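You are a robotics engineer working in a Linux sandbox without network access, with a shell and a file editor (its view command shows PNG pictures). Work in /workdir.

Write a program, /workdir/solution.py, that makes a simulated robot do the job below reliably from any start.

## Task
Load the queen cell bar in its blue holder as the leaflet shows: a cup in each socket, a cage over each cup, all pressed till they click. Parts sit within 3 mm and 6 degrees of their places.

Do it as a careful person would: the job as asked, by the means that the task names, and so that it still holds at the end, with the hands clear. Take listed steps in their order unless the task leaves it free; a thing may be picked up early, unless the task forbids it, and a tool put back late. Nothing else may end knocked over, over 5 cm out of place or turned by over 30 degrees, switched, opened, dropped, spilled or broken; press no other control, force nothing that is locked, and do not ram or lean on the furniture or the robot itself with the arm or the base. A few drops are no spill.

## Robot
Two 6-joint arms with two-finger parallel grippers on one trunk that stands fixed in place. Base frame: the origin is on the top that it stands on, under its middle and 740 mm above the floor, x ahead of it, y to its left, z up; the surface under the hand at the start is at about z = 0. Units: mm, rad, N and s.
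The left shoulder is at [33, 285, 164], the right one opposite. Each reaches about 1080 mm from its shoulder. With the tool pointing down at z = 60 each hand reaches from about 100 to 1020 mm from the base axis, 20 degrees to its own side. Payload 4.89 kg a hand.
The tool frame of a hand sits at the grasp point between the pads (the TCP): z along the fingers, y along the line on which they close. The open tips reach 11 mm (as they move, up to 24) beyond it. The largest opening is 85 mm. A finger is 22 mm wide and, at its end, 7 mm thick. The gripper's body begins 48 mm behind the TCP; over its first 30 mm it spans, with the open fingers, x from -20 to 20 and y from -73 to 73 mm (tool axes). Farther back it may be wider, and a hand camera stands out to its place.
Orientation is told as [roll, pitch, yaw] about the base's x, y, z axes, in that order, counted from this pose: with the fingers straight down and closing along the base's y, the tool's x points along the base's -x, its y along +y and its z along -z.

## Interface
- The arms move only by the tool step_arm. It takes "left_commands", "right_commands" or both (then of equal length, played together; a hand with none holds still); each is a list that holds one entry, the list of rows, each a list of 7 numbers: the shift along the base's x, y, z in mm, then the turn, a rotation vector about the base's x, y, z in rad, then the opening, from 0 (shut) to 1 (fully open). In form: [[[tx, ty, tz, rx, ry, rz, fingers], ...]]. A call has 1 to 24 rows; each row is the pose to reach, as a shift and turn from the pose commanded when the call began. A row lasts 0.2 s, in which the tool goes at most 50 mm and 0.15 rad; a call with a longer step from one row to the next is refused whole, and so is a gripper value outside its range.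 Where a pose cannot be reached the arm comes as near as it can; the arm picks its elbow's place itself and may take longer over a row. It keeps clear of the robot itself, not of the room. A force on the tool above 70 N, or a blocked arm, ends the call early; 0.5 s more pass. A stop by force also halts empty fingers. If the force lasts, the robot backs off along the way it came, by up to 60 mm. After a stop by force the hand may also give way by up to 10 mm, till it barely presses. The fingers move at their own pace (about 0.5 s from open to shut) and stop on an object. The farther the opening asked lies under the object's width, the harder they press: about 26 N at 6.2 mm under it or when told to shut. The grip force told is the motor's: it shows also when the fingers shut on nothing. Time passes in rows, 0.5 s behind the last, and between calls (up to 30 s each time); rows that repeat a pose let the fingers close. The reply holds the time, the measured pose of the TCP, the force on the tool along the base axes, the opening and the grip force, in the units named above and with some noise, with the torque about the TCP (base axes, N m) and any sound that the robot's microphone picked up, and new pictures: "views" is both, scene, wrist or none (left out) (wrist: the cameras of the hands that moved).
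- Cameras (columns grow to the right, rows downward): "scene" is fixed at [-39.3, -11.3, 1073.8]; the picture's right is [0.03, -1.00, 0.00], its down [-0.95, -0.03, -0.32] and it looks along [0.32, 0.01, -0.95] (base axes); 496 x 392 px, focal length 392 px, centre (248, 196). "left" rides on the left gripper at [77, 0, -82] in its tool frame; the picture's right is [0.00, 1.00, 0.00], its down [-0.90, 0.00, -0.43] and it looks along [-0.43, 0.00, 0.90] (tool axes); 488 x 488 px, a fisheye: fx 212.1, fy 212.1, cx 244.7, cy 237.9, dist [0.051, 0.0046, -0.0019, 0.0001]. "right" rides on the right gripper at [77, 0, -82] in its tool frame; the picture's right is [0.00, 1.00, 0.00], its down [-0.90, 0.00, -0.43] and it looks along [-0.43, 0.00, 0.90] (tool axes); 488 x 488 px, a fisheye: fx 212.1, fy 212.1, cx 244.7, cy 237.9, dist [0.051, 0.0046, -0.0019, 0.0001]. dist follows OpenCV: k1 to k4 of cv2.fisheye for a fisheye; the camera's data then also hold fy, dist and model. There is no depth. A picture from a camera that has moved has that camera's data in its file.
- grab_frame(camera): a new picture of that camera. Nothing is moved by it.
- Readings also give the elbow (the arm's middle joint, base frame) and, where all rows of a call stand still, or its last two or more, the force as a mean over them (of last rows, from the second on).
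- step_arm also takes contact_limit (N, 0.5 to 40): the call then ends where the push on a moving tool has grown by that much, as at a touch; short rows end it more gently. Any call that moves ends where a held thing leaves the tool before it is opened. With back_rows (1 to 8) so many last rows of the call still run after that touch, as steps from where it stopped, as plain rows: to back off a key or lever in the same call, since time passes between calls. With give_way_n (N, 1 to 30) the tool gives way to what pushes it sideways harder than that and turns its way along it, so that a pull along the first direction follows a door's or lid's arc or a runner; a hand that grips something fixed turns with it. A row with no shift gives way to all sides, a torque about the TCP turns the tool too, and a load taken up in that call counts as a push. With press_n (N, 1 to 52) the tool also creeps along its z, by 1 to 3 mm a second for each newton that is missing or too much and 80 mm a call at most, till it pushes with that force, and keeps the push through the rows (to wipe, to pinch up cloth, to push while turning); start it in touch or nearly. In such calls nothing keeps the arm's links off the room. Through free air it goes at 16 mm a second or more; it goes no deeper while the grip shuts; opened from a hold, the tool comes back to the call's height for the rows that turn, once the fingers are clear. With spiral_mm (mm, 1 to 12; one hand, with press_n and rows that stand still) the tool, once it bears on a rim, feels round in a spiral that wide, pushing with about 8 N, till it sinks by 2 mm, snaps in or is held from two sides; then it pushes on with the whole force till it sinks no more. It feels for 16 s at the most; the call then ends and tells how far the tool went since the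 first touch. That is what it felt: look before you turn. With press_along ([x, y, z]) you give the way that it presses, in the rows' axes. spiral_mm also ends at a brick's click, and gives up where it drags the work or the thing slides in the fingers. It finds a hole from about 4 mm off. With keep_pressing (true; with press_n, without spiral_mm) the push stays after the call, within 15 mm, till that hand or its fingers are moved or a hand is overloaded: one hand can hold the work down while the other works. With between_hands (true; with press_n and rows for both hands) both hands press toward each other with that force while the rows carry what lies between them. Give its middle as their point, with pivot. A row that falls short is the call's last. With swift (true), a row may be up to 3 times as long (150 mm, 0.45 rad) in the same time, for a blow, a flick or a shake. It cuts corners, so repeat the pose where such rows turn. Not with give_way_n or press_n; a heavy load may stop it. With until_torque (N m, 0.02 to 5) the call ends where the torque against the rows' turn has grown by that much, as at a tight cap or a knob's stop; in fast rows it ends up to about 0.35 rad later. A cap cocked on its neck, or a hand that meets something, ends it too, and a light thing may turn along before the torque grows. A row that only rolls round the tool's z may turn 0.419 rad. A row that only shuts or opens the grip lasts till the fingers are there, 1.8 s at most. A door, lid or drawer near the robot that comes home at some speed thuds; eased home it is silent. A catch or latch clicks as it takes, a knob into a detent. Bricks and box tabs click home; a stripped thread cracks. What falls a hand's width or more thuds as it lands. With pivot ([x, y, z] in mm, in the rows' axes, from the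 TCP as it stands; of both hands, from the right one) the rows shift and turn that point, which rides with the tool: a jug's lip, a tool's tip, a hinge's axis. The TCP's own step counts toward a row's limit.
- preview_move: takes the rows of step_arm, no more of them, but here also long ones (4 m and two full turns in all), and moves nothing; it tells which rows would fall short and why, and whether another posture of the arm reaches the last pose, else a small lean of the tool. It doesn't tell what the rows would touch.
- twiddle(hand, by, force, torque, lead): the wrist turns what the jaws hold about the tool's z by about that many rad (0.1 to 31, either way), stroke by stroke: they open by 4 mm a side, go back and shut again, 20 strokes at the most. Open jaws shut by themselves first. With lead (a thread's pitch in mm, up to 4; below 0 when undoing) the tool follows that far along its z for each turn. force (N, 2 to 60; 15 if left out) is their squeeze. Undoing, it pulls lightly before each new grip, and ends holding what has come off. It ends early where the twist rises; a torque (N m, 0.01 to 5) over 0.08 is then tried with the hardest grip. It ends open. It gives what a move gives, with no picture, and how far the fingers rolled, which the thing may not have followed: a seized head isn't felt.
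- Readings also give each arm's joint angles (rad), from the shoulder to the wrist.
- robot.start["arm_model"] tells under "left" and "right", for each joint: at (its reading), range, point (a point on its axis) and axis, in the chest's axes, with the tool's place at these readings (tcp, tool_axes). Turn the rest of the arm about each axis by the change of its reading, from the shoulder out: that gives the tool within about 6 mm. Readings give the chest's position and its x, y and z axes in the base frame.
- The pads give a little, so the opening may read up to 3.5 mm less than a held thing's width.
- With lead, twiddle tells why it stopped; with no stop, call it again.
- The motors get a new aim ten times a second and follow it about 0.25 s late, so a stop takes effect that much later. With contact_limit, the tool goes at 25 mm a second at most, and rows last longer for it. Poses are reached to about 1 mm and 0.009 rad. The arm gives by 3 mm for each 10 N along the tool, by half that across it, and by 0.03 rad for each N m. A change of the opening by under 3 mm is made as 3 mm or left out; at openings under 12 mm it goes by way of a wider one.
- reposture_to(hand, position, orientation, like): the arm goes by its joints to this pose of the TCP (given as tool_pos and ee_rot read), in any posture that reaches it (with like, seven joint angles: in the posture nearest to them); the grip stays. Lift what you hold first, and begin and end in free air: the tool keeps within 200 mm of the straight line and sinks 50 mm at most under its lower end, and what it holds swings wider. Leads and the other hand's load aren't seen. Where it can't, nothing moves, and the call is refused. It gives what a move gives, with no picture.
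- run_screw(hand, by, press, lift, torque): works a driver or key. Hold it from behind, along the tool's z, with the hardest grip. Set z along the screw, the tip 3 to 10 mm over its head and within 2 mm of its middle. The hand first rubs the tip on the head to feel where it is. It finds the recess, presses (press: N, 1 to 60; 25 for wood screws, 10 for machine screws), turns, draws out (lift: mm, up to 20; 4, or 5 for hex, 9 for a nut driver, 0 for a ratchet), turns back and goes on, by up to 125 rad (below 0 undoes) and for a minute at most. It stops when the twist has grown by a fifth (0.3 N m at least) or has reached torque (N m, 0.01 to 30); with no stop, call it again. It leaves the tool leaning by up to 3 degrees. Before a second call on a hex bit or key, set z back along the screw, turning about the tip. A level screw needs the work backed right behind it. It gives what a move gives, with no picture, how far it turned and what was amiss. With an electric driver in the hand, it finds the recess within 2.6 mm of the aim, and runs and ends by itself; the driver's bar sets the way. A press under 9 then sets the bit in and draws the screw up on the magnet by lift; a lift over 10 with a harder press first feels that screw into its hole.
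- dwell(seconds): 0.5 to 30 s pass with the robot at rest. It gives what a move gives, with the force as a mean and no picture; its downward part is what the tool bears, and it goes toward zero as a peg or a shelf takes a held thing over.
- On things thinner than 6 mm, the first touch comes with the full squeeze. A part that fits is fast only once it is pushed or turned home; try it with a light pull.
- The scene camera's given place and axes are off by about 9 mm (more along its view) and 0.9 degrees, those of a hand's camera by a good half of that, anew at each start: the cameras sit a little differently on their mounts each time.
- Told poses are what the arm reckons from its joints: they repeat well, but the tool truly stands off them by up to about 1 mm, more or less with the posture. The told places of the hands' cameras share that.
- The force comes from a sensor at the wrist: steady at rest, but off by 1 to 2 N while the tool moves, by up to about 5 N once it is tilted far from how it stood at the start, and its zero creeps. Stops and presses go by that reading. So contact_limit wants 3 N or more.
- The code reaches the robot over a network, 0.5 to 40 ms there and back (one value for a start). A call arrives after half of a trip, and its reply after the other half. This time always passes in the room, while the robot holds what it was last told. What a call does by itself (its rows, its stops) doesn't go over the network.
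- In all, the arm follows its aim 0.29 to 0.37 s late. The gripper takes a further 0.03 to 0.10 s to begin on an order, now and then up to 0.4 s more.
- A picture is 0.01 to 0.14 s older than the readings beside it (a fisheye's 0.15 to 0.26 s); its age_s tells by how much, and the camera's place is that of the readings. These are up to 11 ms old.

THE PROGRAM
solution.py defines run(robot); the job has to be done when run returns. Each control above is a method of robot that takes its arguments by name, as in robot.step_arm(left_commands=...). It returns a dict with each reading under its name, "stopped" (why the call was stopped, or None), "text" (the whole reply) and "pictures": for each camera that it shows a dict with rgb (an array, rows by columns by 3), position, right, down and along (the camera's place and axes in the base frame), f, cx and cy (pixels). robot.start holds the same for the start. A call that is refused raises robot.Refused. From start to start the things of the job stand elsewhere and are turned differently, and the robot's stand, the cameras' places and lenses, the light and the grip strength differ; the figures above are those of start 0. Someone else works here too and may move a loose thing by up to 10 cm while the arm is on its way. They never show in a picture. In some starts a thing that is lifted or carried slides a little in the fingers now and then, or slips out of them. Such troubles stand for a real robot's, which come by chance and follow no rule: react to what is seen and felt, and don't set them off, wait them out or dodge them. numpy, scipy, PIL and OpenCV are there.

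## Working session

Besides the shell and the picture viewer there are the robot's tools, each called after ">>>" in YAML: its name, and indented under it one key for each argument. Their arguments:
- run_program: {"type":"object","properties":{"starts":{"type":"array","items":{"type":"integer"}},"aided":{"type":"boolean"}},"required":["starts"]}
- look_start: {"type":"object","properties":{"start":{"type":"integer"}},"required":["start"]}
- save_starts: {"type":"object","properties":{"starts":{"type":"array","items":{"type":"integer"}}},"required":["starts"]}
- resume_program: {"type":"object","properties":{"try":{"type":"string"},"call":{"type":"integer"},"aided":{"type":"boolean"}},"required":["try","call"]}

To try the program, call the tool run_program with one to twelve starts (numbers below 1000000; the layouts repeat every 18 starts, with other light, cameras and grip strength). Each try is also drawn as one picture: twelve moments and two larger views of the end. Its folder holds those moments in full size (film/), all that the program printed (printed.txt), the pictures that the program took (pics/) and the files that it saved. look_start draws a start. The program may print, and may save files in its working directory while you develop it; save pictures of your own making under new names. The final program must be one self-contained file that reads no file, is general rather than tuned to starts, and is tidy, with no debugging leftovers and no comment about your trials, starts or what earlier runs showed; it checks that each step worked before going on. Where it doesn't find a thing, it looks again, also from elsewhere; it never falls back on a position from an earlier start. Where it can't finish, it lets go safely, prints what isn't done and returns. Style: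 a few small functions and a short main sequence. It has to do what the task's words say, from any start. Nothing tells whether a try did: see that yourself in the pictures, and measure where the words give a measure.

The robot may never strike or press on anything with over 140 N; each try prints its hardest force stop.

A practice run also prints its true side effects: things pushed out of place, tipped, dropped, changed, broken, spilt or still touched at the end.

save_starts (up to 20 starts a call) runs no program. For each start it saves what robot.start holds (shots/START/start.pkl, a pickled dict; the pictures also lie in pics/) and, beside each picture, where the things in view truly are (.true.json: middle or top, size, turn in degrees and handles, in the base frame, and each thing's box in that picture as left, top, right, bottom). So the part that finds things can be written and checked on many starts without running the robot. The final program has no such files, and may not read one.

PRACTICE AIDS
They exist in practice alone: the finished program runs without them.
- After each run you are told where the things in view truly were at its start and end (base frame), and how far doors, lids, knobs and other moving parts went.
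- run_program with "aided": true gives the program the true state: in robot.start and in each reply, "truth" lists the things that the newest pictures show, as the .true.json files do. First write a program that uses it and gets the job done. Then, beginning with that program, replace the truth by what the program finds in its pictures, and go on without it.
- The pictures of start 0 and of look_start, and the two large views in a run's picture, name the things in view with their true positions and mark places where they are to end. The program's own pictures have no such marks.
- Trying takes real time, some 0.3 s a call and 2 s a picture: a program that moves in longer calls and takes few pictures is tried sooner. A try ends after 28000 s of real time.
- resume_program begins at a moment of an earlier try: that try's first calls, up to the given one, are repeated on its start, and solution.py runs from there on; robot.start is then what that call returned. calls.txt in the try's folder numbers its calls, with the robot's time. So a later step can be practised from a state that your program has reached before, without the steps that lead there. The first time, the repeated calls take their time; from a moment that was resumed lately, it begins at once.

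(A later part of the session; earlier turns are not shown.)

View /workdir/v/a.png

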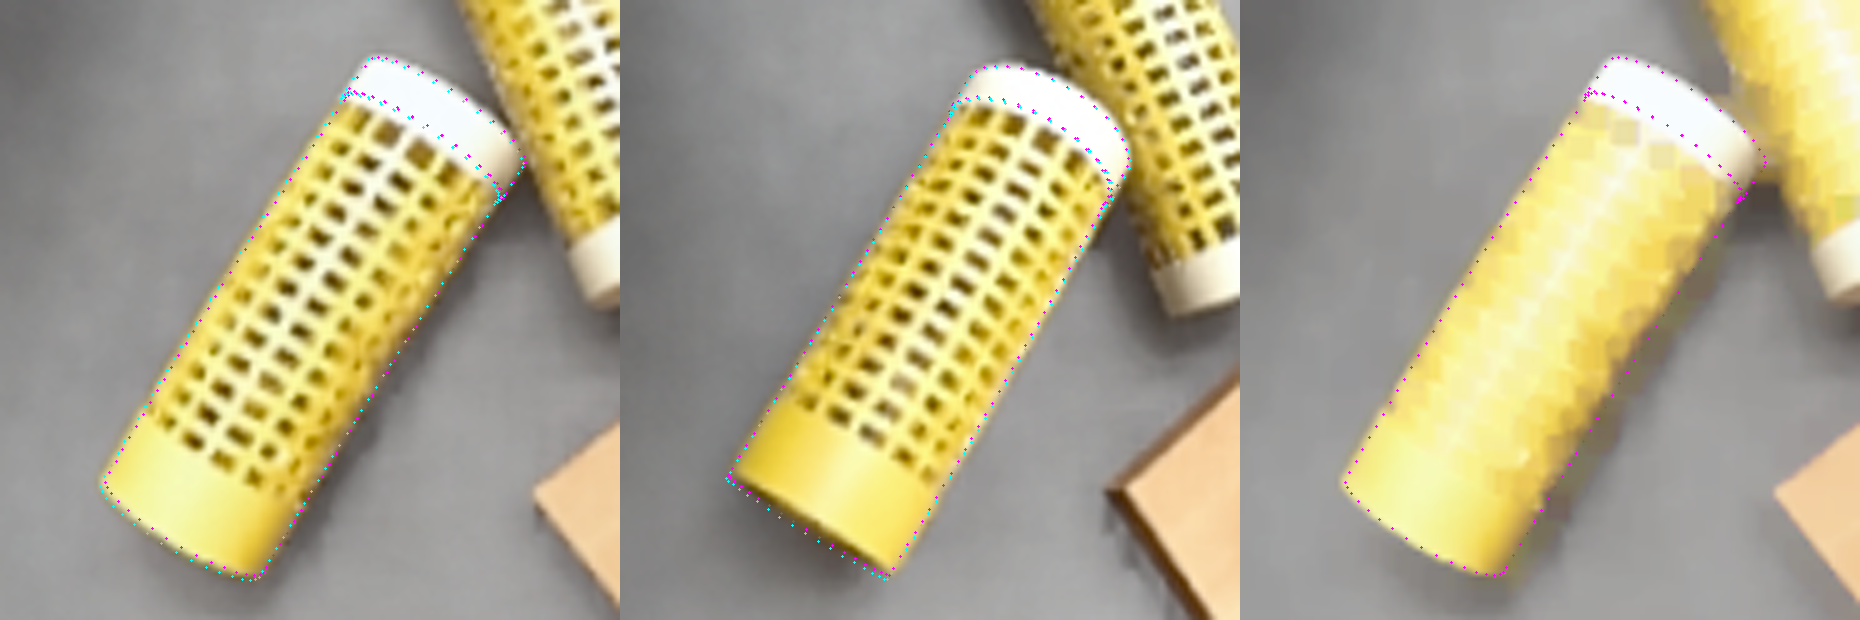

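```bash
cd /workdir; cat build.sh; wc -l src/*.py; ls
```

```text
#!/bin/sh
# build.sh [extra files...]: concatenates the parts into solution.py
cd /workdir && cat src/a_base.py src/b_see.py src/c_move.py src/d_plan.py src/e_job.py "$@" > solution.py && python -m pyflakes solution.py 2>/dev/null | head; python -c "import ast;ast.parse(open('/workdir/solution.py').read())"; wc -l solution.py
  144 src/a_base.py
  383 src/b_see.py
  172 src/c_move.py
  161 src/d_plan.py
   41 src/dev.py
  370 src/e_job.py
    8 src/x1.py
 1279 total
ba0.py
build.sh
cal0_told_left.pkl
cal0_told_right.pkl
cal0_tool_left.pkl
cal0_tool_right.pkl
cal_left.pkl
cal_right.pkl
data
edit.py
fit_holder.py
geo.py
geo0.pkl
kin0.py
lg.sh
lib0.py
m1.py
m2.py
m3.py
m4.py
mont.py
moved.py
ov.py
pics
prev.pkl
runs
shots
show.py
sim.py
solution.py
src
src_v1
start0
summ.py
t_base.py
t_big.py
t_det.py
t_fit.py
t_hand.py
t_leaf.py
t_loc.py
t_pair.py
v
```

```bash
cd /workdir; cat src/a_base.py src/b_see.py
```

```text
"""Load the queen cell bar: bar into its holder, a cup into each socket, a cage over each cup."""
import contextlib
import functools
import itertools
from dataclasses import dataclass, replace

import cv2
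import numpy as np
from scipy import ndimage
from scipy.spatial.transform import Rotation

EX, EY, UP = np.eye(3)
TOOL_DOWN = np.diag([-1.0, 1.0, -1.0])
WRIST = 242.0
CAMERA_PLACE = np.array([77.0, 0.0, -82.0])
CAMERA_AXES = np.array([[0, 1, 0], [-0.9023, 0, -0.4311], [-0.4311, 0, 0.9023]]).T

# Shapes in mm. Boxes are (low corner, high corner) in their thing's frame, long side along y.
PLATE = ((-45, -150, 0), (45, 150, 12))
SUPPORTS = [((-18, y - 7.6, 12), (18, y + 7.6, 22)) for y in (-40.3, 40.3)]
POCKETS = [((-28, y - 15, 12), (28, y + 15, 35)) for y in (-115, 115)]
BAR = ((-18, -120, 0), (18, 120, 12))
SOCKETS = [np.array([0.0, y, 0.0]) for y in (-90, -45, 0, 45, 90)]
RACK_SPOTS = [(-28, -50, 0), (-28, 0, 0), (-28, 50, 0), (28, -25, 0), (28, 25, 0)]
BAR_SEAT, FLANGE_TOP, SOCKET_TOP = 22.0, 15.0, 23.0


@dataclass(frozen=True)
class Kind:
    """A turned part. Its profile is (height, radius) from the end that goes down; `seat` is that end's height on the bar."""
    name: str
    profile: tuple
    colour_change: float
    seat: float
    radius: float
    length: float


CUP = Kind("cup", ((0, 0), (0, 4.6), (1.5, 6), (7, 6), (7, 8.5), (23, 8.5), (25, 6.5), (25, 5.5),
                   (33, 5.5), (33, 0)), 25, 16, 8.5, 33)
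CAGE = Kind("cage", ((0, 0), (0, 13.6), (66, 13.6), (66, 14), (72, 14), (72, 0)), 66, 15, 13.75, 72)


@dataclass(frozen=True, eq=False)
class Pose:
    pos: np.ndarray
    rot: np.ndarray

    def __call__(self, points):
        return np.asarray(points, float) @ self.rot.T + self.pos

    def __mul__(self, other):
        return Pose(self(other.pos), self.rot @ other.rot)

    def inverse(self):
        return Pose(-self.pos @ self.rot, self.rot.T)

    def shifted(self, shift):
        return Pose(self.pos + shift, self.rot)

    @property
    def axis(self):
        return self.rot[:, 2]


@dataclass(eq=False)
class Part:
    kind: Kind
    pose: Pose

    @property
    def middle(self):
        return self.pose(UP * self.kind.length / 2)

    @property
    def spine(self):
        return self.pose(np.outer(np.linspace(0, self.kind.length, 5), UP))

    @property
    def rest_height(self):
        return self.kind.radius

    @property
    def level(self):
        return abs(self.spine[:, 2] - self.kind.radius).max() < 1.2


@dataclass(eq=False)
class Bar:
    pose: Pose
    rest_height = 12.0

    @property
    def middle(self):
        return self.pose(UP * 12)

    @property
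    def spine(self):
        return self.pose([(0, y, 12) for y in range(-110, 111, 20)])


@dataclass(eq=False)
class Block:
    """An obstacle: a rectangle with rounded corners, solid up to the height `top`."""
    pose: Pose
    half_x: float
    half_y: float
    top: float
    corner: float = 0.0


def unit(vector):
    return vector / (np.linalg.norm(vector, axis=-1, keepdims=True) + 1e-12)


def turn(vector):
    return Rotation.from_rotvec(vector).as_matrix()


def heading(angle):
    return np.array([np.cos(angle), np.sin(angle), 0.0])


def axes_of(z, x):
    """Right-handed axes with this z, and x as near to the given one as it can be."""
    x = unit(x - z * (x @ z))
    return np.column_stack([x, np.cross(z, x), z])


def flat_pose(x, y, yaw, z=0.0):
    return Pose(np.array([x, y, z], float), turn(UP * yaw))


def lying(kind, middle, axis):
    return Part(kind, Pose(middle - axis * kind.length / 2, axes_of(axis, UP)))


def gap(a, b):
    """Distance seen from above."""
    return np.linalg.norm((np.asarray(a) - b)[..., :2], axis=-1)


def ramp(values, low, high):
    return np.clip((values - low) / (high - low), 0, 1)


# ---------------------------------------------------------------- pictures and outline fitting

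class View:
    """One picture of a hand camera. `mount` is that hand's array of camera mounting errors."""

    def __init__(self, picture, tool, opening, mount):
        self.lens, self.tool, self.mount = picture, tool, mount
        rgb = picture["rgb"].astype(np.float32)
        row, column = np.indices(rgb.shape[:2])
        side = abs(column - picture["cx"])
        between_fingers = (side < opening * 0.9 - 8) & (row < 375)
        self.clear = (np.hypot(side, row - picture["cy"]) < 232) & ((row < 268) | between_fingers)
        top, low = rgb.max(2), rgb.min(2)
        grey = self.clear & (top - low < 0.25 * top) & (top > 40) & (top < 245)
        cast = np.median(rgb[grey] / top[grey][:, None], 0) if grey.any() else np.ones(3)
        balanced = rgb * (cast.mean() / cast).astype(np.float32)
        glare = ramp(low, 215, 250)[..., None]
        self.rgb = np.minimum(balanced * (1 - glare) + rgb * glare, 255)

    def camera(self, mount=None):
        mount = self.mount if mount is None else mount
        return self.tool * Pose(CAMERA_PLACE + mount[:3], CAMERA_AXES @ turn(mount[3:]))

    def project(self, points, mount=None):
        x, y, z = np.moveaxis(self.camera(mount).inverse()(points), -1, 0)
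        radius = np.hypot(x, y) + 1e-9
        angle, lens = np.arctan2(radius, z), self.lens
        scale = angle * np.polyval([*lens["dist"][::-1], 1], angle ** 2) / radius
        return np.stack([lens["f"] * scale * x + lens["cx"], lens["fy"] * scale * y + lens["cy"]], -1)

    def shows(self, pixels):
        return sample(self.clear.astype(np.float32), pixels) > 0.9


def sample(image, pixels):
    grid = pixels.reshape(len(pixels), -1, 2).astype(np.float32)
    values = cv2.remap(image, grid[..., 0], grid[..., 1], cv2.INTER_CUBIC)
    return values.reshape(pixels.shape[:-1] + image.shape[2:])


def box_outline(box, eye, top_only=False):
    """Points and tangents on the edges of a box that bound it as seen from the eye."""
    corners, points, tangents = np.array(box, float), [], []
    faces_eye = np.array([eye < corners[0], eye > corners[1]])
    for along, (a, b) in enumerate(((1, 2), (0, 2), (0, 1))):
        for i, j in itertools.product((0, 1), (0, 1)):
            if faces_eye[i, a] != faces_eye[j, b] and (not top_only or (b, j) == (2, 1)):
                for place in np.arange(corners[0, along] + 2.5, corners[1, along] - 2, 5):
                    points.append(np.zeros(3))
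                    points[-1][[along, a, b]] = place, corners[i, a], corners[j, b]
                    tangents.append(np.eye(3)[along])
    return np.reshape(points, (-1, 3)), np.reshape(tangents, (-1, 3))


def turned_outline(profile, eye, colour_change=None):
    """Points and tangents on the visible outline of a body turned about z."""
    profile = np.array(profile, float)
    angles = np.linspace(0, 2 * np.pi, 36, endpoint=False)
    outward = np.array([heading(a) for a in angles])
    facing = [(h1 - h0) * (outward @ eye - r0) > (r1 - r0) * (eye[2] - h0)
              for (h0, r0), (h1, r1) in zip(profile, profile[1:])]
    points, tangents = [], []
    for i, (height, radius) in enumerate(profile[1:-1]):
        seen = facing[i] | facing[i + 1] if height == colour_change else facing[i] ^ facing[i + 1]
        points += list(outward[seen] * radius + UP * height)
        tangents += list(np.cross(UP, outward[seen]))
        length = profile[i + 2, 0] - height
        if length > 3 and radius < np.hypot(*eye[:2]):
            for side in (-1, 1):
                rim = radius * heading(np.arctan2(eye[1], eye[0]) + side * np.arccos(radius / np.hypot(*eye[:2])))
                points += [rim + UP * (height + h) for h in np.arange(1, length - 0.5, 2)]
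                tangents += [UP] * (len(points) - len(tangents))
    points, tangents = np.array(points), np.array(tangents)
    rays = points[:, None] + unit(eye - points)[:, None] * np.arange(1.0, 20, 1.5)[:, None]
    solid = np.interp(rays[..., 2], profile[:, 0] + np.arange(len(profile)) * 1e-6, profile[:, 1])
    visible = (np.hypot(rays[..., 0], rays[..., 1]) > solid - 0.2).all(1)
    return points[visible], tangents[visible]


def joined(outlines):
    return tuple(np.vstack(column) for column in zip(*outlines))


def holder_outline(eye):
    return joined([box_outline(PLATE, eye, top_only=True)] + [box_outline(box, eye) for box in SUPPORTS])


def bar_outline(eye):
    flange = ((12, 0), (12, 13.5), (FLANGE_TOP, 13.5), (FLANGE_TOP, 11), (SOCKET_TOP - 1, 11), (SOCKET_TOP - 1, 0))
    outlines = [box_outline(BAR, eye, top_only=True)]
    for socket in SOCKETS:
        points, tangents = turned_outline(flange, eye - socket)
        on_wood = points[:, 2] <= FLANGE_TOP
        outlines.append((points[on_wood] + socket, tangents[on_wood]))
    return joined(outlines)


def find_edges(view, image, pose, outline, reach):
    """For each outline point in view, the strongest edge within `reach` pixels across it."""
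    points, tangents = outline(pose.inverse()(view.camera().pos))
    pixels = view.project(pose(points))
    normals = unit(view.project(pose(points + 0.1 * tangents)) - pixels)[:, ::-1] * [-1, 1]
    steps = np.arange(-reach - 1.5, reach + 1.6, 0.25)
    lines = sample(image, pixels[:, None] + steps[:, None] * normals[:, None]).reshape(len(points), len(steps), -1)
    slope = 4 * np.linalg.norm(ndimage.gaussian_filter1d(lines, 2, axis=1, order=1), axis=2)
    peak = (slope[:, 1:-1] >= slope[:, :-2]) & (slope[:, 1:-1] > slope[:, 2:]) & (abs(steps[1:-1]) <= reach)
    merit = slope[:, 1:-1] * peak * np.exp(-(steps[1:-1] / reach) ** 2)
    best, index = merit.argmax(1) + 1, np.arange(len(points))
    before, at, after = (slope[index, best + k] for k in (-1, 0, 1))
    offset = steps[best] + 0.125 * (before - after) / np.minimum(before - 2 * at + after, -1e-6)
    shown = view.shows(pixels)
    found = shown & (merit.max(1) > 0) & (at > 9)
    return points[found], (pixels + offset[:, None] * normals)[found], normals[found], shown.sum()


def fit(pose, outline, views, images, freedom, reaches=(6, 3, 2), mount=None):
    """Lay a model's outline on the pictures' edges; returns its pose and the share of the outline that matches.

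    `freedom` is the expected error: shift along the base's axes (mm), turn about the thing's own (rad).
    With `mount`, the camera's mounting errors are fitted too and written into that array.
    """
    spread = np.array([*freedom, *([5, 5, 5, 0.01, 0.01, 0.01] if mount is not None else [])])
    guess = np.zeros(len(spread))

    def moved(x):
        return Pose(pose.pos + x[:3] * spread[:3], pose.rot @ turn(x[3:6] * spread[3:6]))

    def misses(x):
        trial = None if mount is None else x[6:] * spread[6:]
        return np.concatenate([((view.project(moved(x)(points), trial) - pixels) * normals).sum(1)
                               for view, (points, pixels, normals, _) in zip(views, edges)])

    for reach in reaches:
        edges = [find_edges(view, image, moved(guess), outline, reach) for view, image in zip(views, images)]
        for _ in range(3):
            miss = misses(guess)
            slopes = np.column_stack([(misses(guess + step) - miss) * 100 for step in np.eye(len(guess)) / 100])
            weighted = slopes.T / (1 + (miss * 3 / reach) ** 2) / 2
            guess = guess - np.linalg.solve(weighted @ slopes + np.eye(len(guess)), weighted @ miss + guess)
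        if mount is not None:
            mount[:] = guess[6:] * spread[6:]
    return moved(guess), (abs(misses(guess)) < 1).sum() / max(sum(edge[3] for edge in edges), 20)


def fit_thing(thing, views, shift, reaches, spin=None):
    """Fit a part or the bar, which may be off by `shift` along the base's axes and by `spin` about its own."""
    images = [view.rgb for view in views]
    if isinstance(thing, Bar):
        pose, match = fit(thing.pose, bar_outline, views, images, (*shift, *(spin or (0.01, 0.01, 0.03))), reaches)
        return Bar(pose), match
    kind, middle = thing.kind, Pose(UP * thing.kind.length / 2, np.eye(3))
    if kind is CAGE:
        sizes = [int(750 / np.linalg.norm(view.camera().pos - thing.middle)) | 1 for view in views]
        images = [cv2.morphologyEx(image, cv2.MORPH_CLOSE, np.ones((n, n))) for image, n in zip(images, sizes)]

    def outline(eye):
        points, tangents = turned_outline(kind.profile, eye + middle.pos, kind.colour_change)
        return points - middle.pos, tangents

    pose, match = fit(thing.pose * middle, outline, views, images, (*shift, *(spin or (0.1, 0.08, 0.01))), reaches)
    return Part(kind, pose * middle.inverse()), match


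# ---------------------------------------------------------------- finding things on the table

class Plan:
    """A view redrawn from above on a square grid, as maps (0 to 1) of the colours that matter."""

    def __init__(self, view, centre, half, cell, height=14.0):
        xs, ys = (centre[i] + np.arange(-half[i], half[i], cell) for i in (0, 1))
        self.cell, self.points = cell, np.stack(np.broadcast_arrays(xs[:, None], ys[None], height), -1)
        pixels, eye = view.project(self.points), view.camera().pos
        self.slant = gap(self.points, eye) / (eye[2] - height)
        self.shown = view.shows(pixels) & (self.slant < 1.2)
        rgb = np.clip(sample(view.rgb, pixels), 1, 255)
        hue, saturation, value = np.moveaxis(cv2.cvtColor(rgb, cv2.COLOR_RGB2HSV), -1, 0)
        pale = self.shown & (saturation < 0.25)
        table = np.percentile(value[pale], 40) if pale.any() else 128
        level = cv2.medianBlur(np.where(pale, value, table).astype(np.uint8), int(95 / cell) | 1).astype(np.float32)
        coloured = self.shown * ramp(saturation, 0.3, 0.45) * ramp(value, 35, 60)
        unstained = self.shown * ramp(saturation, 0.38, 0.28) * ~((hue > 150) & (hue < 270) & (saturation > 0.15))
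        self.value = value
        self.blue = self.shown * ((hue > 175) & (hue < 245)) * ramp(saturation, 0.15, 0.3)
        self.yellow = coloured * ramp(hue, 35, 41) * (hue < 75)
        self.brown = self.shown * ramp(saturation, 0.2, 0.4) * ((hue < 36) | (hue > 340)) * ramp(value, 25, 45)
        self.wood = self.shown * ramp(saturation, 0.22, 0.34) * (hue > 10) * (hue < np.where(value > 235, 60, 38))
        self.wood *= value > 0.5 * table
        self.cream = unstained * ramp(value, level + 5, level + 10 + 0.5 * np.minimum(level, 245 - level).clip(0))
        self.paper = unstained * ramp(value, table * 1.05, min(table * 1.5, (table + 255) / 2 + 5))


def patch(cell, angle, size, inside, outside=None):
    """Filter for the mean over the `inside` boxes less that over the rest of the `outside` box.

    Boxes are (from, to, half width) along the heading `angle`.
    """
    steps = np.arange(-(size // cell), size // cell + 1) * cell
    along = steps[:, None] * np.cos(angle) + steps[None] * np.sin(angle)
    across = abs(steps[None] * np.cos(angle) - steps[:, None] * np.sin(angle))

    def cover(start, end, half):
        return ramp(np.minimum(np.minimum(along - start, end - along), half - across), -cell / 2, cell / 2)

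    inner = np.max([cover(*box) for box in inside], 0)
    weights = inner / inner.sum()
    if outside:
        outer = (cover(*outside) - np.max([cover(a - 2, b + 2, half + 2) for a, b, half in inside], 0)).clip(0)
        weights -= outer / outer.sum()
    return weights.astype(np.float32)


def respond(image, kernel):
    return cv2.filter2D(image.astype(np.float32), -1, kernel, borderType=cv2.BORDER_CONSTANT)


def likeness(kind, plan, angle):
    """How much each place looks like the middle of a part that lies with its top towards this heading."""
    if kind is CUP:
        body = respond(plan.cream, patch(plan.cell, angle, 28, [(-9, 8, 7.5), (-15, -9, 5)], (-22, 16, 15)))
        return body * (0.4 + 0.6 * respond(plan.brown, patch(plan.cell, angle, 28, [(10, 16, 4)])))
    mesh = ndimage.grey_closing(plan.yellow, int(5 / plan.cell) | 1)
    tube = respond(mesh, patch(plan.cell, angle, 50, [(-34, 28, 11)], (-44, 38, 17)))
    return tube * (0.7 + 0.3 * respond(plan.cream, patch(plan.cell, angle, 50, [(31, 36, 10)])))


def overlaps(part, other):
    """Whether the middle of a part lies where another part is, as seen from above."""
    local = abs((part.middle - other.middle) * [1, 1, 0] @ other.pose.rot)
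    return local[1] < other.kind.radius + 3 and local[2] < other.kind.length / 2 + 5


def lying_parts(view, widest=0.85):
    """The cups and cages that lie below a view."""
    eye = view.camera().pos
    half = (eye[2] - 14) * widest + 45
    plan, parts = Plan(view, eye, (half, half), 1.5), []
    angles = np.radians(np.arange(0, 360, 10))
    for kind in (CAGE, CUP):
        scores = np.array([likeness(kind, plan, angle) for angle in angles])
        best = scores.max(0) * (plan.slant < widest)
        while best.max() > 0.4:
            cell = np.unravel_index(best.argmax(), best.shape)
            rough = lying(kind, plan.points[cell], heading(angles[scores[:, cell[0], cell[1]].argmax()]))
            part, match = fit_thing(rough, [view], (3, 3, 3), (4, 2), (0.1, 0.05, 0.01))
            sure = match > 0.4 if kind is CAGE else match > 0.7 and match * best[cell] > 0.48
            if sure and shows_whole(view, part) and not any(overlaps(part, other) for other in parts):
                parts.append(part)
            local = abs((plan.points - rough.middle) @ rough.pose.rot)
            best[(local[..., 1] < kind.radius * 1.6) & (local[..., 2] < kind.length * 0.7)] = 0
    return parts


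def slant(view, point):
    eye = view.camera().pos
    return gap(point, eye) / (eye[2] - point[2])


def shows_whole(view, thing):
    return view.shows(view.project(thing.spine[[0, -1]] if isinstance(thing, Part) else thing.spine[4:-4])).all()


def best_views(thing, views):
    return sorted((view for view in views if shows_whole(view, thing)), key=lambda view: slant(view, thing.middle))[:3]


def lowered(thing, view, height):
    """The thing moved along the line of sight until its middle is at this height."""
    sight = thing.middle - view.camera().pos
    return replace(thing, pose=thing.pose.shifted(sight * (height - thing.middle[2]) / sight[2]))


def located(thing, views, rises=(0, 6, 12)):
    """The thing fitted in the views that see it best, and how well it matches.

    It may lie higher than the table, and the steps of a part's outline may have been mistaken for each other.
    """
    def best_fit(guesses, known):
        fits = [fit_thing(guess, views, (3, 3, 1.5), (5, 3, 2)) for guess in guesses]
        return max([known] + fits, key=lambda found: found[1] - found[0].middle[2] / 400)

    views = best_views(thing, views)
    if not views:
        return thing, 0.0
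    thing, match = best_fit([lowered(thing, views[0], thing.rest_height + rise) for rise in rises], (thing, 0.0))
    slides = (-6.5, 6.5) if isinstance(thing, Part) else ()
    return best_fit([replace(thing, pose=thing.pose.shifted(thing.pose.axis * slide)) for slide in slides], (thing, match))


def levelled(part, views):
    """The part fitted as lying flat on the table."""
    views = best_views(part, views) or views[:1]
    flat = lying(part.kind, lowered(part, views[0], part.kind.radius).middle, unit(part.pose.axis * [1, 1, 0]))
    return fit_thing(flat, views, (2, 2, 0.01), (3, 2), (0.05, 1e-4, 1e-4))[0]


class Mosaic:
    """The colour maps of several views, each place taken from the view that looks most steeply down on it."""

    def __init__(self, views, height=12.0):
        plans = [Plan(view, (330, 50), (330, 650), 2.0, height) for view in views]
        slants = np.array([np.where(plan.shown, plan.slant, 9) for plan in plans])
        self.cell, self.points, choice = 2.0, plans[0].points, slants.argmin(0)[None]
        for name in ("blue", "wood", "cream", "paper", "value", "shown"):
            setattr(self, name, np.take_along_axis(np.array([getattr(plan, name) for plan in plans]), choice, 0)[0])

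    def rectangles(self, mask, closing, opening):
        """The connected patches of a mask as (pose, width, length), largest first."""
        mask = mask.astype(np.uint8)
        for operation, size in ((cv2.MORPH_CLOSE, closing), (cv2.MORPH_OPEN, opening)):
            disc = cv2.getStructuringElement(cv2.MORPH_ELLIPSE, (int(size / self.cell) | 1,) * 2)
            mask = cv2.morphologyEx(mask, operation, disc)
        labels, count = ndimage.label(mask)
        found = []
        for label in range(1, count + 1):
            (x, y), (a, b), angle = cv2.minAreaRect(self.points[labels == label][:, :2].astype(np.float32))
            yaw = (angle + (90 if a > b else 0) + 90) % 180 - 90
            found.append((flat_pose(x, y, np.radians(yaw)), min(a, b) + self.cell, max(a, b) + self.cell))
        return sorted(found, key=lambda item: -item[1] * item[2])

    def best_match(self, score, angles):
        scores = np.array([score(angle) for angle in angles])
        index, row, column = np.unravel_index(scores.argmax(), scores.shape)
        return flat_pose(*self.points[row, column, :2], angles[index]), scores.max()


def find_holder(mosaic):
    for pose, width, length in mosaic.rectangles(mosaic.blue > 0.5, 40, 30):
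        if abs(width - 90) < 25 and abs(length - 300) < 35:
            return pose
    return None


def find_bar(mosaic):
    """The bar is a cream strip with five dark sockets in a row."""
    def score(angle):
        wood = [(y - 7, y + 7, 15) for y in (-112, -67.5, -22.5, 22.5, 67.5, 112)]
        sockets = patch(mosaic.cell, angle + np.pi / 2, 136, [(s[1] - 10, s[1] + 10, 10) for s in SOCKETS])
        around = patch(mosaic.cell, angle + np.pi / 2, 136, [(-120, 120, 18)], (-134, 134, 28))
        return respond(mosaic.cream, patch(mosaic.cell, angle + np.pi / 2, 136, wood) - sockets + around) / 1.6

    pose, match = mosaic.best_match(score, np.radians(np.arange(-90, 90, 3)))
    return pose if match > 0.5 else None


def find_leaflet(mosaic):
    """The middle of the leaflet's lower edge; the sheet rises along this pose's x."""
    def score(angle):
        return respond(mosaic.paper, patch(mosaic.cell, angle, 216, [(0, 12, 210)], (-14, 12, 214)))

    pose, match = mosaic.best_match(score, np.radians(np.arange(-45, 46, 1.5)))
    return pose if match > 0.5 else None


def find_woodwork(mosaic, holder, parts):
    """The racks and other wooden things that stand about, as blocks."""
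    blocks, wood = [], mosaic.wood * (abs(holder.inverse()(mosaic.points))[..., :2] > [45, 150]).any(-1)
    while True:
        pose, match = mosaic.best_match(
            lambda angle: respond(wood, patch(mosaic.cell, angle, 104, [(-55, 55, 75)], (-65, 65, 85))),
            np.radians(np.arange(-90, 90, 2)))
        if match < 0.6:
            break
        blocks += rack_blocks(mosaic, pose)
        wood = wood * (abs(pose.inverse()(mosaic.points))[..., :2] > [65, 85]).any(-1)
    for part in parts:
        wood = wood * (gap(mosaic.points, part.middle) > part.kind.length / 2)
    others = [found for found in mosaic.rectangles(wood > 0.5, 30, 36) if found[2] > 90]
    return blocks + [Block(pose, width / 2 + 5, length / 2 + 25, 45) for pose, width, length in others]


def rack_blocks(mosaic, pose):
    """A rack is a thick board with five dark holes, or a thin one with five pegs, in rows of three and two."""
    def around(spots, radius):
        return [mosaic.value[gap(mosaic.points, spot) < radius] for spot in spots]

    layouts = [pose(np.array(RACK_SPOTS) * [flip, 1, 1]) for flip in (1, -1)]
    spots = max(layouts, key=lambda spots: np.median([np.std(values) for values in around(spots, 15)]))
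    darkness = np.median([near.min() / np.median(far) for near, far in zip(around(spots, 5), around(spots, 15))])
    if darkness < 0.7:
        return [Block(pose, 55, 75, 20)]
    return [Block(pose, 55, 75, 10)] + [Block(flat_pose(*spot[:2], 0), 11, 11, 22, 11) for spot in spots]
```

```bash
cd /workdir; cat src/c_move.py src/d_plan.py
```

```text
# ---------------------------------------------------------------- the hands

class Setback(Exception):
    """A step did not go as planned."""


class Lost(Setback):
    """Things are no longer where they were last seen."""


def finger_depth(opening):
    """How far the fingertips reach beyond the TCP."""
    return np.sqrt(57.5 ** 2 - (opening / 2 - 5.5) ** 2) - 33


@functools.lru_cache(None)
def hand_shape(opening):
    """Balls (x, y, z, radius) in the tool frame that cover the fingers, the gripper and the camera."""
    half, tip = opening / 2, finger_depth(opening)
    finger = [(x, half + y, tip, 0) for x in (-11, -5.5, 0, 5.5, 11) for y in (0, 7)]
    finger += [(x * side, half + y, tip - back, 0) for x, y in ((11, 0), (11, 7), (7, 14)) for side in (-1, 1)
               for back in (7, 14, 21, 28)]
    finger += [(x, half + y, tip - back, 7) for x, y, back in
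               ((-7, 8, 35), (7, 8, 35), (-13, 7, 44), (13, 7, 44), (-7, 25, 50), (7, 25, 50), (0, 17, 43))]
    finger += [(0, half / 2 + 40, tip / 2 - 62, 12), (0, 58 + half / 8, -72, 13), (-12, 20, -60, 12), (12, 20, -60, 12)]
    body = [(0, 0, -98, 42), (0, 0, -140, 42), (0, 0, -190, 48), (0, 0, -WRIST, 70)]
    cameras = [(81, 0, -97, 28), (-40, 0, -96, 23), (-40, 0, -110, 23)]
    return np.vstack([finger, np.array(finger) * [1, -1, 1, 1], body, cameras])


def angle_between(a, b):
    return Rotation.from_matrix(a.rot @ b.rot.T).magnitude()


def subdivided(waypoints, shift=45.0, spin=0.11):
    """Poses along the waypoints, after the first, no farther apart than `shift` and `spin`."""
    poses = []
    for a, b in zip(waypoints, waypoints[1:]):
        vector = Rotation.from_matrix(b.rot @ a.rot.T).as_rotvec()
        count = int(max(np.linalg.norm(b.pos - a.pos) / shift, np.linalg.norm(vector) / spin)) + 1
        poses += [Pose(a.pos + (b.pos - a.pos) * t, turn(vector * t) @ a.rot) for t in np.arange(1, count + 1) / count]
    return poses


def at_height(pose, height):
    return pose.shifted(UP * (height - pose.pos[2]))


class Arm:
    def __init__(self, robot, side):
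        self.robot, self.side, self.sign = robot, side, 1 if side == "left" else -1
        self.base = np.array([60.0, 420.0 * self.sign, 0.0])
        self.rest = Pose(np.array([450.0, 480.0 * self.sign, 330.0]), TOOL_DOWN)
        self.mount, self.opening, self.clicked, self.task = np.zeros(6), 85.0, False, None
        self.read(robot.start)

    def read(self, reply):
        rot = Rotation.from_euler("xyz", reply[self.side + "_ee_rot"]).as_matrix() @ TOOL_DOWN
        self.pose = Pose(np.array(reply[self.side + "_tool_pos"], float), rot)
        self.width = reply[self.side + "_grip_width"]
        self.clicked |= any(sound in reply["text"] for sound in ("snap", "click"))

    def wrist_axes(self, pose):
        """The axes of the fourth and the fifth joint when the tool has this place and direction."""
        x, y, _ = pose(-WRIST * UP) - self.base
        azimuth = np.arctan2(y, x) + self.sign * np.arcsin(min(1, 134 / np.hypot(x, y)))
        fourth = heading(azimuth + self.sign * np.pi / 2)
        return fourth, unit(self.sign * np.cross(pose.axis, fourth))

    def twist(self, pose):
        """The angle of the last joint."""
        x, y, _ = self.wrist_axes(pose)[1] @ pose.rot
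        return np.arctan2(y, -x)

    def slack(self, pose):
        """Roughly how many mm a pose lies within the reach of this arm; negative outside it."""
        wrist = pose(-WRIST * UP)
        own, other = gap(wrist, self.base), gap(wrist, self.base * [1, -1, 1])
        sideways = abs(self.wrist_axes(pose)[0] @ pose.axis)
        fingers = gap(pose([(x, y, 11) for x in (-11, 11) for y in (-50, 50)]), self.base).min()
        return min(own - 260, other - 270, 800 - own, 3 * (fingers - 95),
                   100 * (2.95 - abs(self.twist(pose))), 300 * (0.88 - sideways))

    def shape(self, pose, openings, load=()):
        """Balls in the base frame that cover hand, wrist and load."""
        balls = np.vstack([*(hand_shape(round(opening)) for opening in openings), *load])
        fourth, fifth = self.wrist_axes(pose)
        knuckle = pose(-WRIST * UP) - 100 * fifth
        return np.vstack([np.column_stack([pose(balls[:, :3]), balls[:, 3]]),
                          [*knuckle, 80], [*(knuckle + 127 * fourth), 95]])

    def swing(self, start, goal):
        """Waypoints that take the wrist round the arm's base and keep the last joint within its range."""
        def state(pose):
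            x, y, _ = pose(-WRIST * UP) - self.base
            return np.array([np.hypot(x, y), np.arctan2(y, x), pose.pos[2], self.twist(pose), *pose.axis])

        count = int(max(np.linalg.norm(goal.pos - start.pos) / 80, abs(state(goal) - state(start))[3:].max() / 0.4))
        waypoints = []
        for radius, azimuth, height, twist, *axis in np.linspace(state(start), state(goal), count + 2)[1:-1]:
            axis = unit(np.array(axis))
            pose = at_height(Pose(self.base + radius * heading(azimuth) + WRIST * axis, axes_of(axis, EX)), height)
            waypoints.append(Pose(pose.pos, pose.rot @ turn(UP * (twist - self.twist(pose)))))
        return waypoints + [goal]

    def commands(self, poses):
        rows, spin = [], np.zeros(3)
        for pose in poses:
            short = Rotation.from_matrix(pose.rot @ self.pose.rot.T).as_rotvec()
            spin = min(short, short - 2 * np.pi * unit(short), key=lambda vector: np.linalg.norm(vector - spin))
            rows.append([*map(float, pose.pos - self.pose.pos), *map(float, spin), float(self.opening) / 85])
        return {self.side + "_commands": [rows]}

    def can_follow(self, waypoints):
        picks = np.unique(np.linspace(0, len(waypoints) - 1, 24).round().astype(int))
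        try:
            reply = self.robot.preview_move(**self.commands([waypoints[i] for i in picks]))
        except self.robot.Refused:
            return False
        return "every row is in reach" in reply["text"]

    def step(self, poses, **options):
        """One call of the robot; returns why it was stopped, if it was."""
        try:
            reply = self.robot.step_arm(**self.commands(poses), **options)
        except self.robot.Refused as refusal:
            raise Setback(str(refusal)) from refusal
        self.read(reply)
        if self.task and (self.width < self.task.grasp.width - 5 or "left the tool" in reply["text"]):
            self.task = None
            raise Lost("the thing slipped out of the fingers")
        return reply["stopped"]

    def move(self, *waypoints, pace=45.0):
        """Go through free air."""
        poses = subdivided([self.pose, *waypoints], pace)
        for first in range(0, len(poses), 20):
            chunk = poses[first:first + 20]
            stopped = self.step(chunk)
            if stopped or np.linalg.norm(self.pose.pos - chunk[-1].pos) > 8 or angle_between(self.pose, chunk[-1]) > 0.08:
                raise Setback(f"the {self.side} arm did not get there: {stopped or 'out of reach'}")

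    def settle(self, goal, point, tolerance=0.7):
        """Bring a point of the tool frame closely to where it lies when the tool is at the goal."""
        for _ in range(2):
            if np.linalg.norm(self.pose(point) - goal(point)) > tolerance:
                self.step([Pose(goal(point) - self.pose.rot @ point, self.pose.rot)] * 2)

    def lower(self, depth, force=5.0, pace=1.0):
        """Go straight down until something is touched; tells whether that happened."""
        poses = subdivided([self.pose, self.pose.shifted(-UP * depth)], pace)
        return any(self.step(poses[first:first + 24], contact_limit=force) for first in range(0, len(poses), 24))

    def push(self, force):
        """Push straight down with this force and ease off again."""
        self.step([self.pose] * 8, press_n=force)
        self.step(subdivided([self.pose, self.pose.shifted(UP * (force / 3 + 3))], 8.0))

    def feel_round(self):
        """Feel in a spiral for the hole on whose rim the held thing has landed."""
        self.step([self.pose] * 3, press_n=9, spiral_mm=5, press_along=[0, 0, -1])

    def grip(self, opening):
        self.opening = np.clip(opening, 0, 85)
        self.step([self.pose] * 3)

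    def look(self):
        self.step([self.pose])
        picture = self.robot.grab_frame(camera=self.side)["pictures"][self.side]
        return View(picture, self.pose, self.width, self.mount)


# ---------------------------------------------------------------- what stands where, and how to get at it

class Obstacles:
    def __init__(self, blocks):
        self.places = np.array([block.pose.pos for block in blocks])
        self.axes = np.array([block.pose.rot for block in blocks])
        self.sizes = np.array([(block.half_x, block.half_y, block.top, block.corner) for block in blocks], float)

    def clearance(self, balls):
        """The least room round these balls; heights are known best, so room above a block counts threefold."""
        local = (balls[:, :3] - self.places[:, None]) @ self.axes
        half_x, half_y, top, corner = self.sizes.T[..., None]
        x, y = abs(local[..., 0]) - half_x + corner, abs(local[..., 1]) - half_y + corner
        beside = np.hypot(x.clip(0), y.clip(0)) + np.maximum(x, y).clip(None, 0) - corner - balls[:, 3]
        return np.maximum(beside, 3 * (local[..., 2] - top - balls[:, 3])).min()


def box_block(pose, box):
    low, high = np.array(box, float)
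    return Block(Pose(pose((low + high) / 2 * [1, 1, 0]), pose.rot), *(high - low)[:2] / 2, high[2])


def post(pose, radius, top):
    return Block(pose, radius, radius, top, radius)


def blocks_of(thing):
    pose = thing.pose
    if isinstance(thing, Bar):
        return [box_block(pose, BAR)] + [post(Pose(pose(socket), pose.rot), 11, SOCKET_TOP - 3) for socket in SOCKETS]
    radius, half = thing.kind.radius, thing.kind.length / 2
    if abs(pose.axis[2]) > 0.8:
        return [post(Pose(thing.middle, np.eye(3)), radius, half)]
    return [Block(Pose(thing.middle, pose.rot[:, [1, 2, 0]]), radius, half, radius, 2)]


def leaflet_block(edge):
    """The leaflet's slope, taken steeper than it is so that the margin grows with the height."""
    return Block(edge * Pose(np.array([48.0, 0, 133]), turn(-EY * np.radians(70))), 165, 220, 4)


@dataclass(eq=False)
class Grasp:
    """The tool's pose in the frame of the thing that it takes; `cost` counts against it like lacking room."""
    tool: Pose
    width: float
    opening: float
    cost: float = 0.0


def pinch(toward, across, width, corner):
    """The tool pointing `toward`, closing along `across`, with the lowest corner of its pads at `corner`."""
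    rot = np.column_stack([np.cross(across, toward), across, toward])
    return Pose(corner - rot @ [11 * np.sign(round(rot[0, 0] * -1, 3)), 0, finger_depth(width)], rot)


def slanted(pitch, roll=0.0):
    """Both ways round, the directions (toward, across) of a tool that leans from a thing's x towards its z."""
    rot = turn(UP * np.radians(roll)) @ turn(-EY * np.radians(pitch))
    return [(rot @ -EX, rot @ EY * way) for way in (1, -1)]


@functools.lru_cache(None)
def setting_grasps(kind):
    """Grasps that lean towards a lying part's top, so that it can be turned upright and set in its socket."""
    width = 2 * kind.radius
    grasps = []
    for pitch, margin in itertools.product((40, 32, 48, 55, 25), (7, 4)):
        heights = (6 + 22 * np.cos(np.radians(pitch)),) if kind is CUP else (46, 56, 36)
        for (way, (toward, across)), (rank, height) in itertools.product(enumerate(slanted(pitch)), enumerate(heights)):
            corner = np.array([-7 if kind is CUP else -10, 0, height])
            grasps.append(Grasp(pinch(toward, across, width, corner), width, width + 2 * margin,
                                abs(pitch - 40) / 20 + way / 2 + rank / 4))
    return grasps


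@functools.lru_cache(None)
def shifting_grasps(kind):
    """All manner of grasps that will do for moving a lying part to another place."""
    width, middle, grasps = 2 * kind.radius, kind.length / 2, []
    depths = (7, 4.5, 2.5) if kind is CUP else (10, 6, 3)
    places = (16, 11, 21) if kind is CUP else (36, 24, 48, 14, 58)
    pitches = (0, 22, -22, 42, -42, 55, -55)
    for pitch, roll, depth, place, margin in itertools.product(pitches, (0, 20, -20), depths, places, (7, 3.5)):
        cost = abs(pitch) / 40 + abs(roll) / 12 + (depths[0] - depth) / 3 + abs(place - places[0]) / 12
        corner = turn(UP * np.radians(roll)) @ [-depth, 0, place]
        grasps += [Grasp(pinch(*way, width, corner), width, width + 2 * margin, cost) for way in slanted(pitch, roll)]
    for lean, depth, aside, way in itertools.product(pitches[:5], depths[:2], (0, 6, -6), (1, -1)):
        toward = turn(UP * np.radians(lean)) @ -EX
        rot = axes_of(toward, np.cross(UP * way, toward))
        tool = Pose(UP * middle + rot @ [aside, 0, depth - finger_depth(kind.length)], rot)
        cost = (2.5 if kind is CUP else 1) + abs(lean) / 40 + (depths[0] - depth + abs(aside) / 2) / 3
        grasps.append(Grasp(tool, kind.length, kind.length + 13, cost))
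    return grasps


def bar_grasps():
    """Grasps across the bar's width, in a frame that lies on the bar like that of a lying part."""
    to_bar = Pose(np.zeros(3), np.array([[0, -1, 0], [0, 0, -1], [1, 0, 0]], float))
    grasps = []
    for pitch, place, margin in itertools.product((0, 15, -15, 30, -30, 45, -45), range(-60, 61, 15), (9, 5)):
        cost = abs(pitch) / 15 + abs(place) / 25
        grasps += [Grasp(to_bar * pinch(*way, 36, np.array([2, 0, place])), 36, 36 + 2 * margin, cost) for way in slanted(pitch)]
    return grasps


@dataclass(eq=False)
class Move:
    """A way to take a thing from where it lies to a goal."""
    merit: float
    arm: Arm
    thing: object
    grasp: Grasp
    goal: Pose

    @property
    def load(self):
        """Balls in the tool frame that cover the held thing."""
        held = replace(self.thing, pose=self.grasp.tool.inverse())
        return [(*point, 22 if isinstance(held, Bar) else held.kind.radius) for point in held.spine]


def alike(a, b):
    return abs(a.pos - b.pos).max() < 8 and (a.rot * b.rot).sum() > 2.9


def room(arm, obstacles, tool, openings, enough=6.0):
    slack = arm.slack(tool)
    if slack < 0:
        return -99.0
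    balls = arm.shape(tool, openings)
    return min(obstacles.clearance(balls), 3 * (balls[:, 2] - balls[:, 3]).min(), enough) + min(slack, 80) / 80 - 1


def moves(bench, arm, thing, grasps, goals, least):
    """The better moves that leave at least so much room at both ends; grasps that were tried before count less."""
    obstacles, picks, found = bench.obstacles(thing), [], []
    for grasp in grasps:
        tool = thing.pose * grasp.tool
        space = room(arm, obstacles, tool, (grasp.opening, grasp.width))
        if space > least:
            picks.append((space - grasp.cost - 3 * sum(alike(tool, old) for old in bench.tried), grasp))
    for merit, grasp in sorted(picks, key=lambda pick: -pick[0])[:12]:
        places = [(room(arm, obstacles, goal * grasp.tool, (grasp.width + 8, grasp.width)), goal) for goal in goals]
        found += [Move(merit + space, arm, thing, grasp, goal)
                  for space, goal in sorted(places, key=lambda place: -place[0])[:3] if space > least]
    return found


def route(arm, obstacles, start, goal):
    """Waypoints straight up, across at the lowest clear height, and straight down to the goal."""
    load = arm.task.load if arm.task else ()
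    for height in (80, 105, 130, 160, 190, 220, 270, 340):
        height = max(height, start.pos[2], goal.pos[2])
        across = [at_height(start, height), *arm.swing(at_height(start, height), at_height(goal, height))]
        shapes = (arm.shape(pose, (arm.opening,), load) for pose in subdivided(across, 25.0))
        if all(obstacles.clearance(balls - [0, 0, 6, 0]) > 15 and (balls[:, 2] - balls[:, 3]).min() > 30 for balls in shapes):
            break
    return across + [goal]
```

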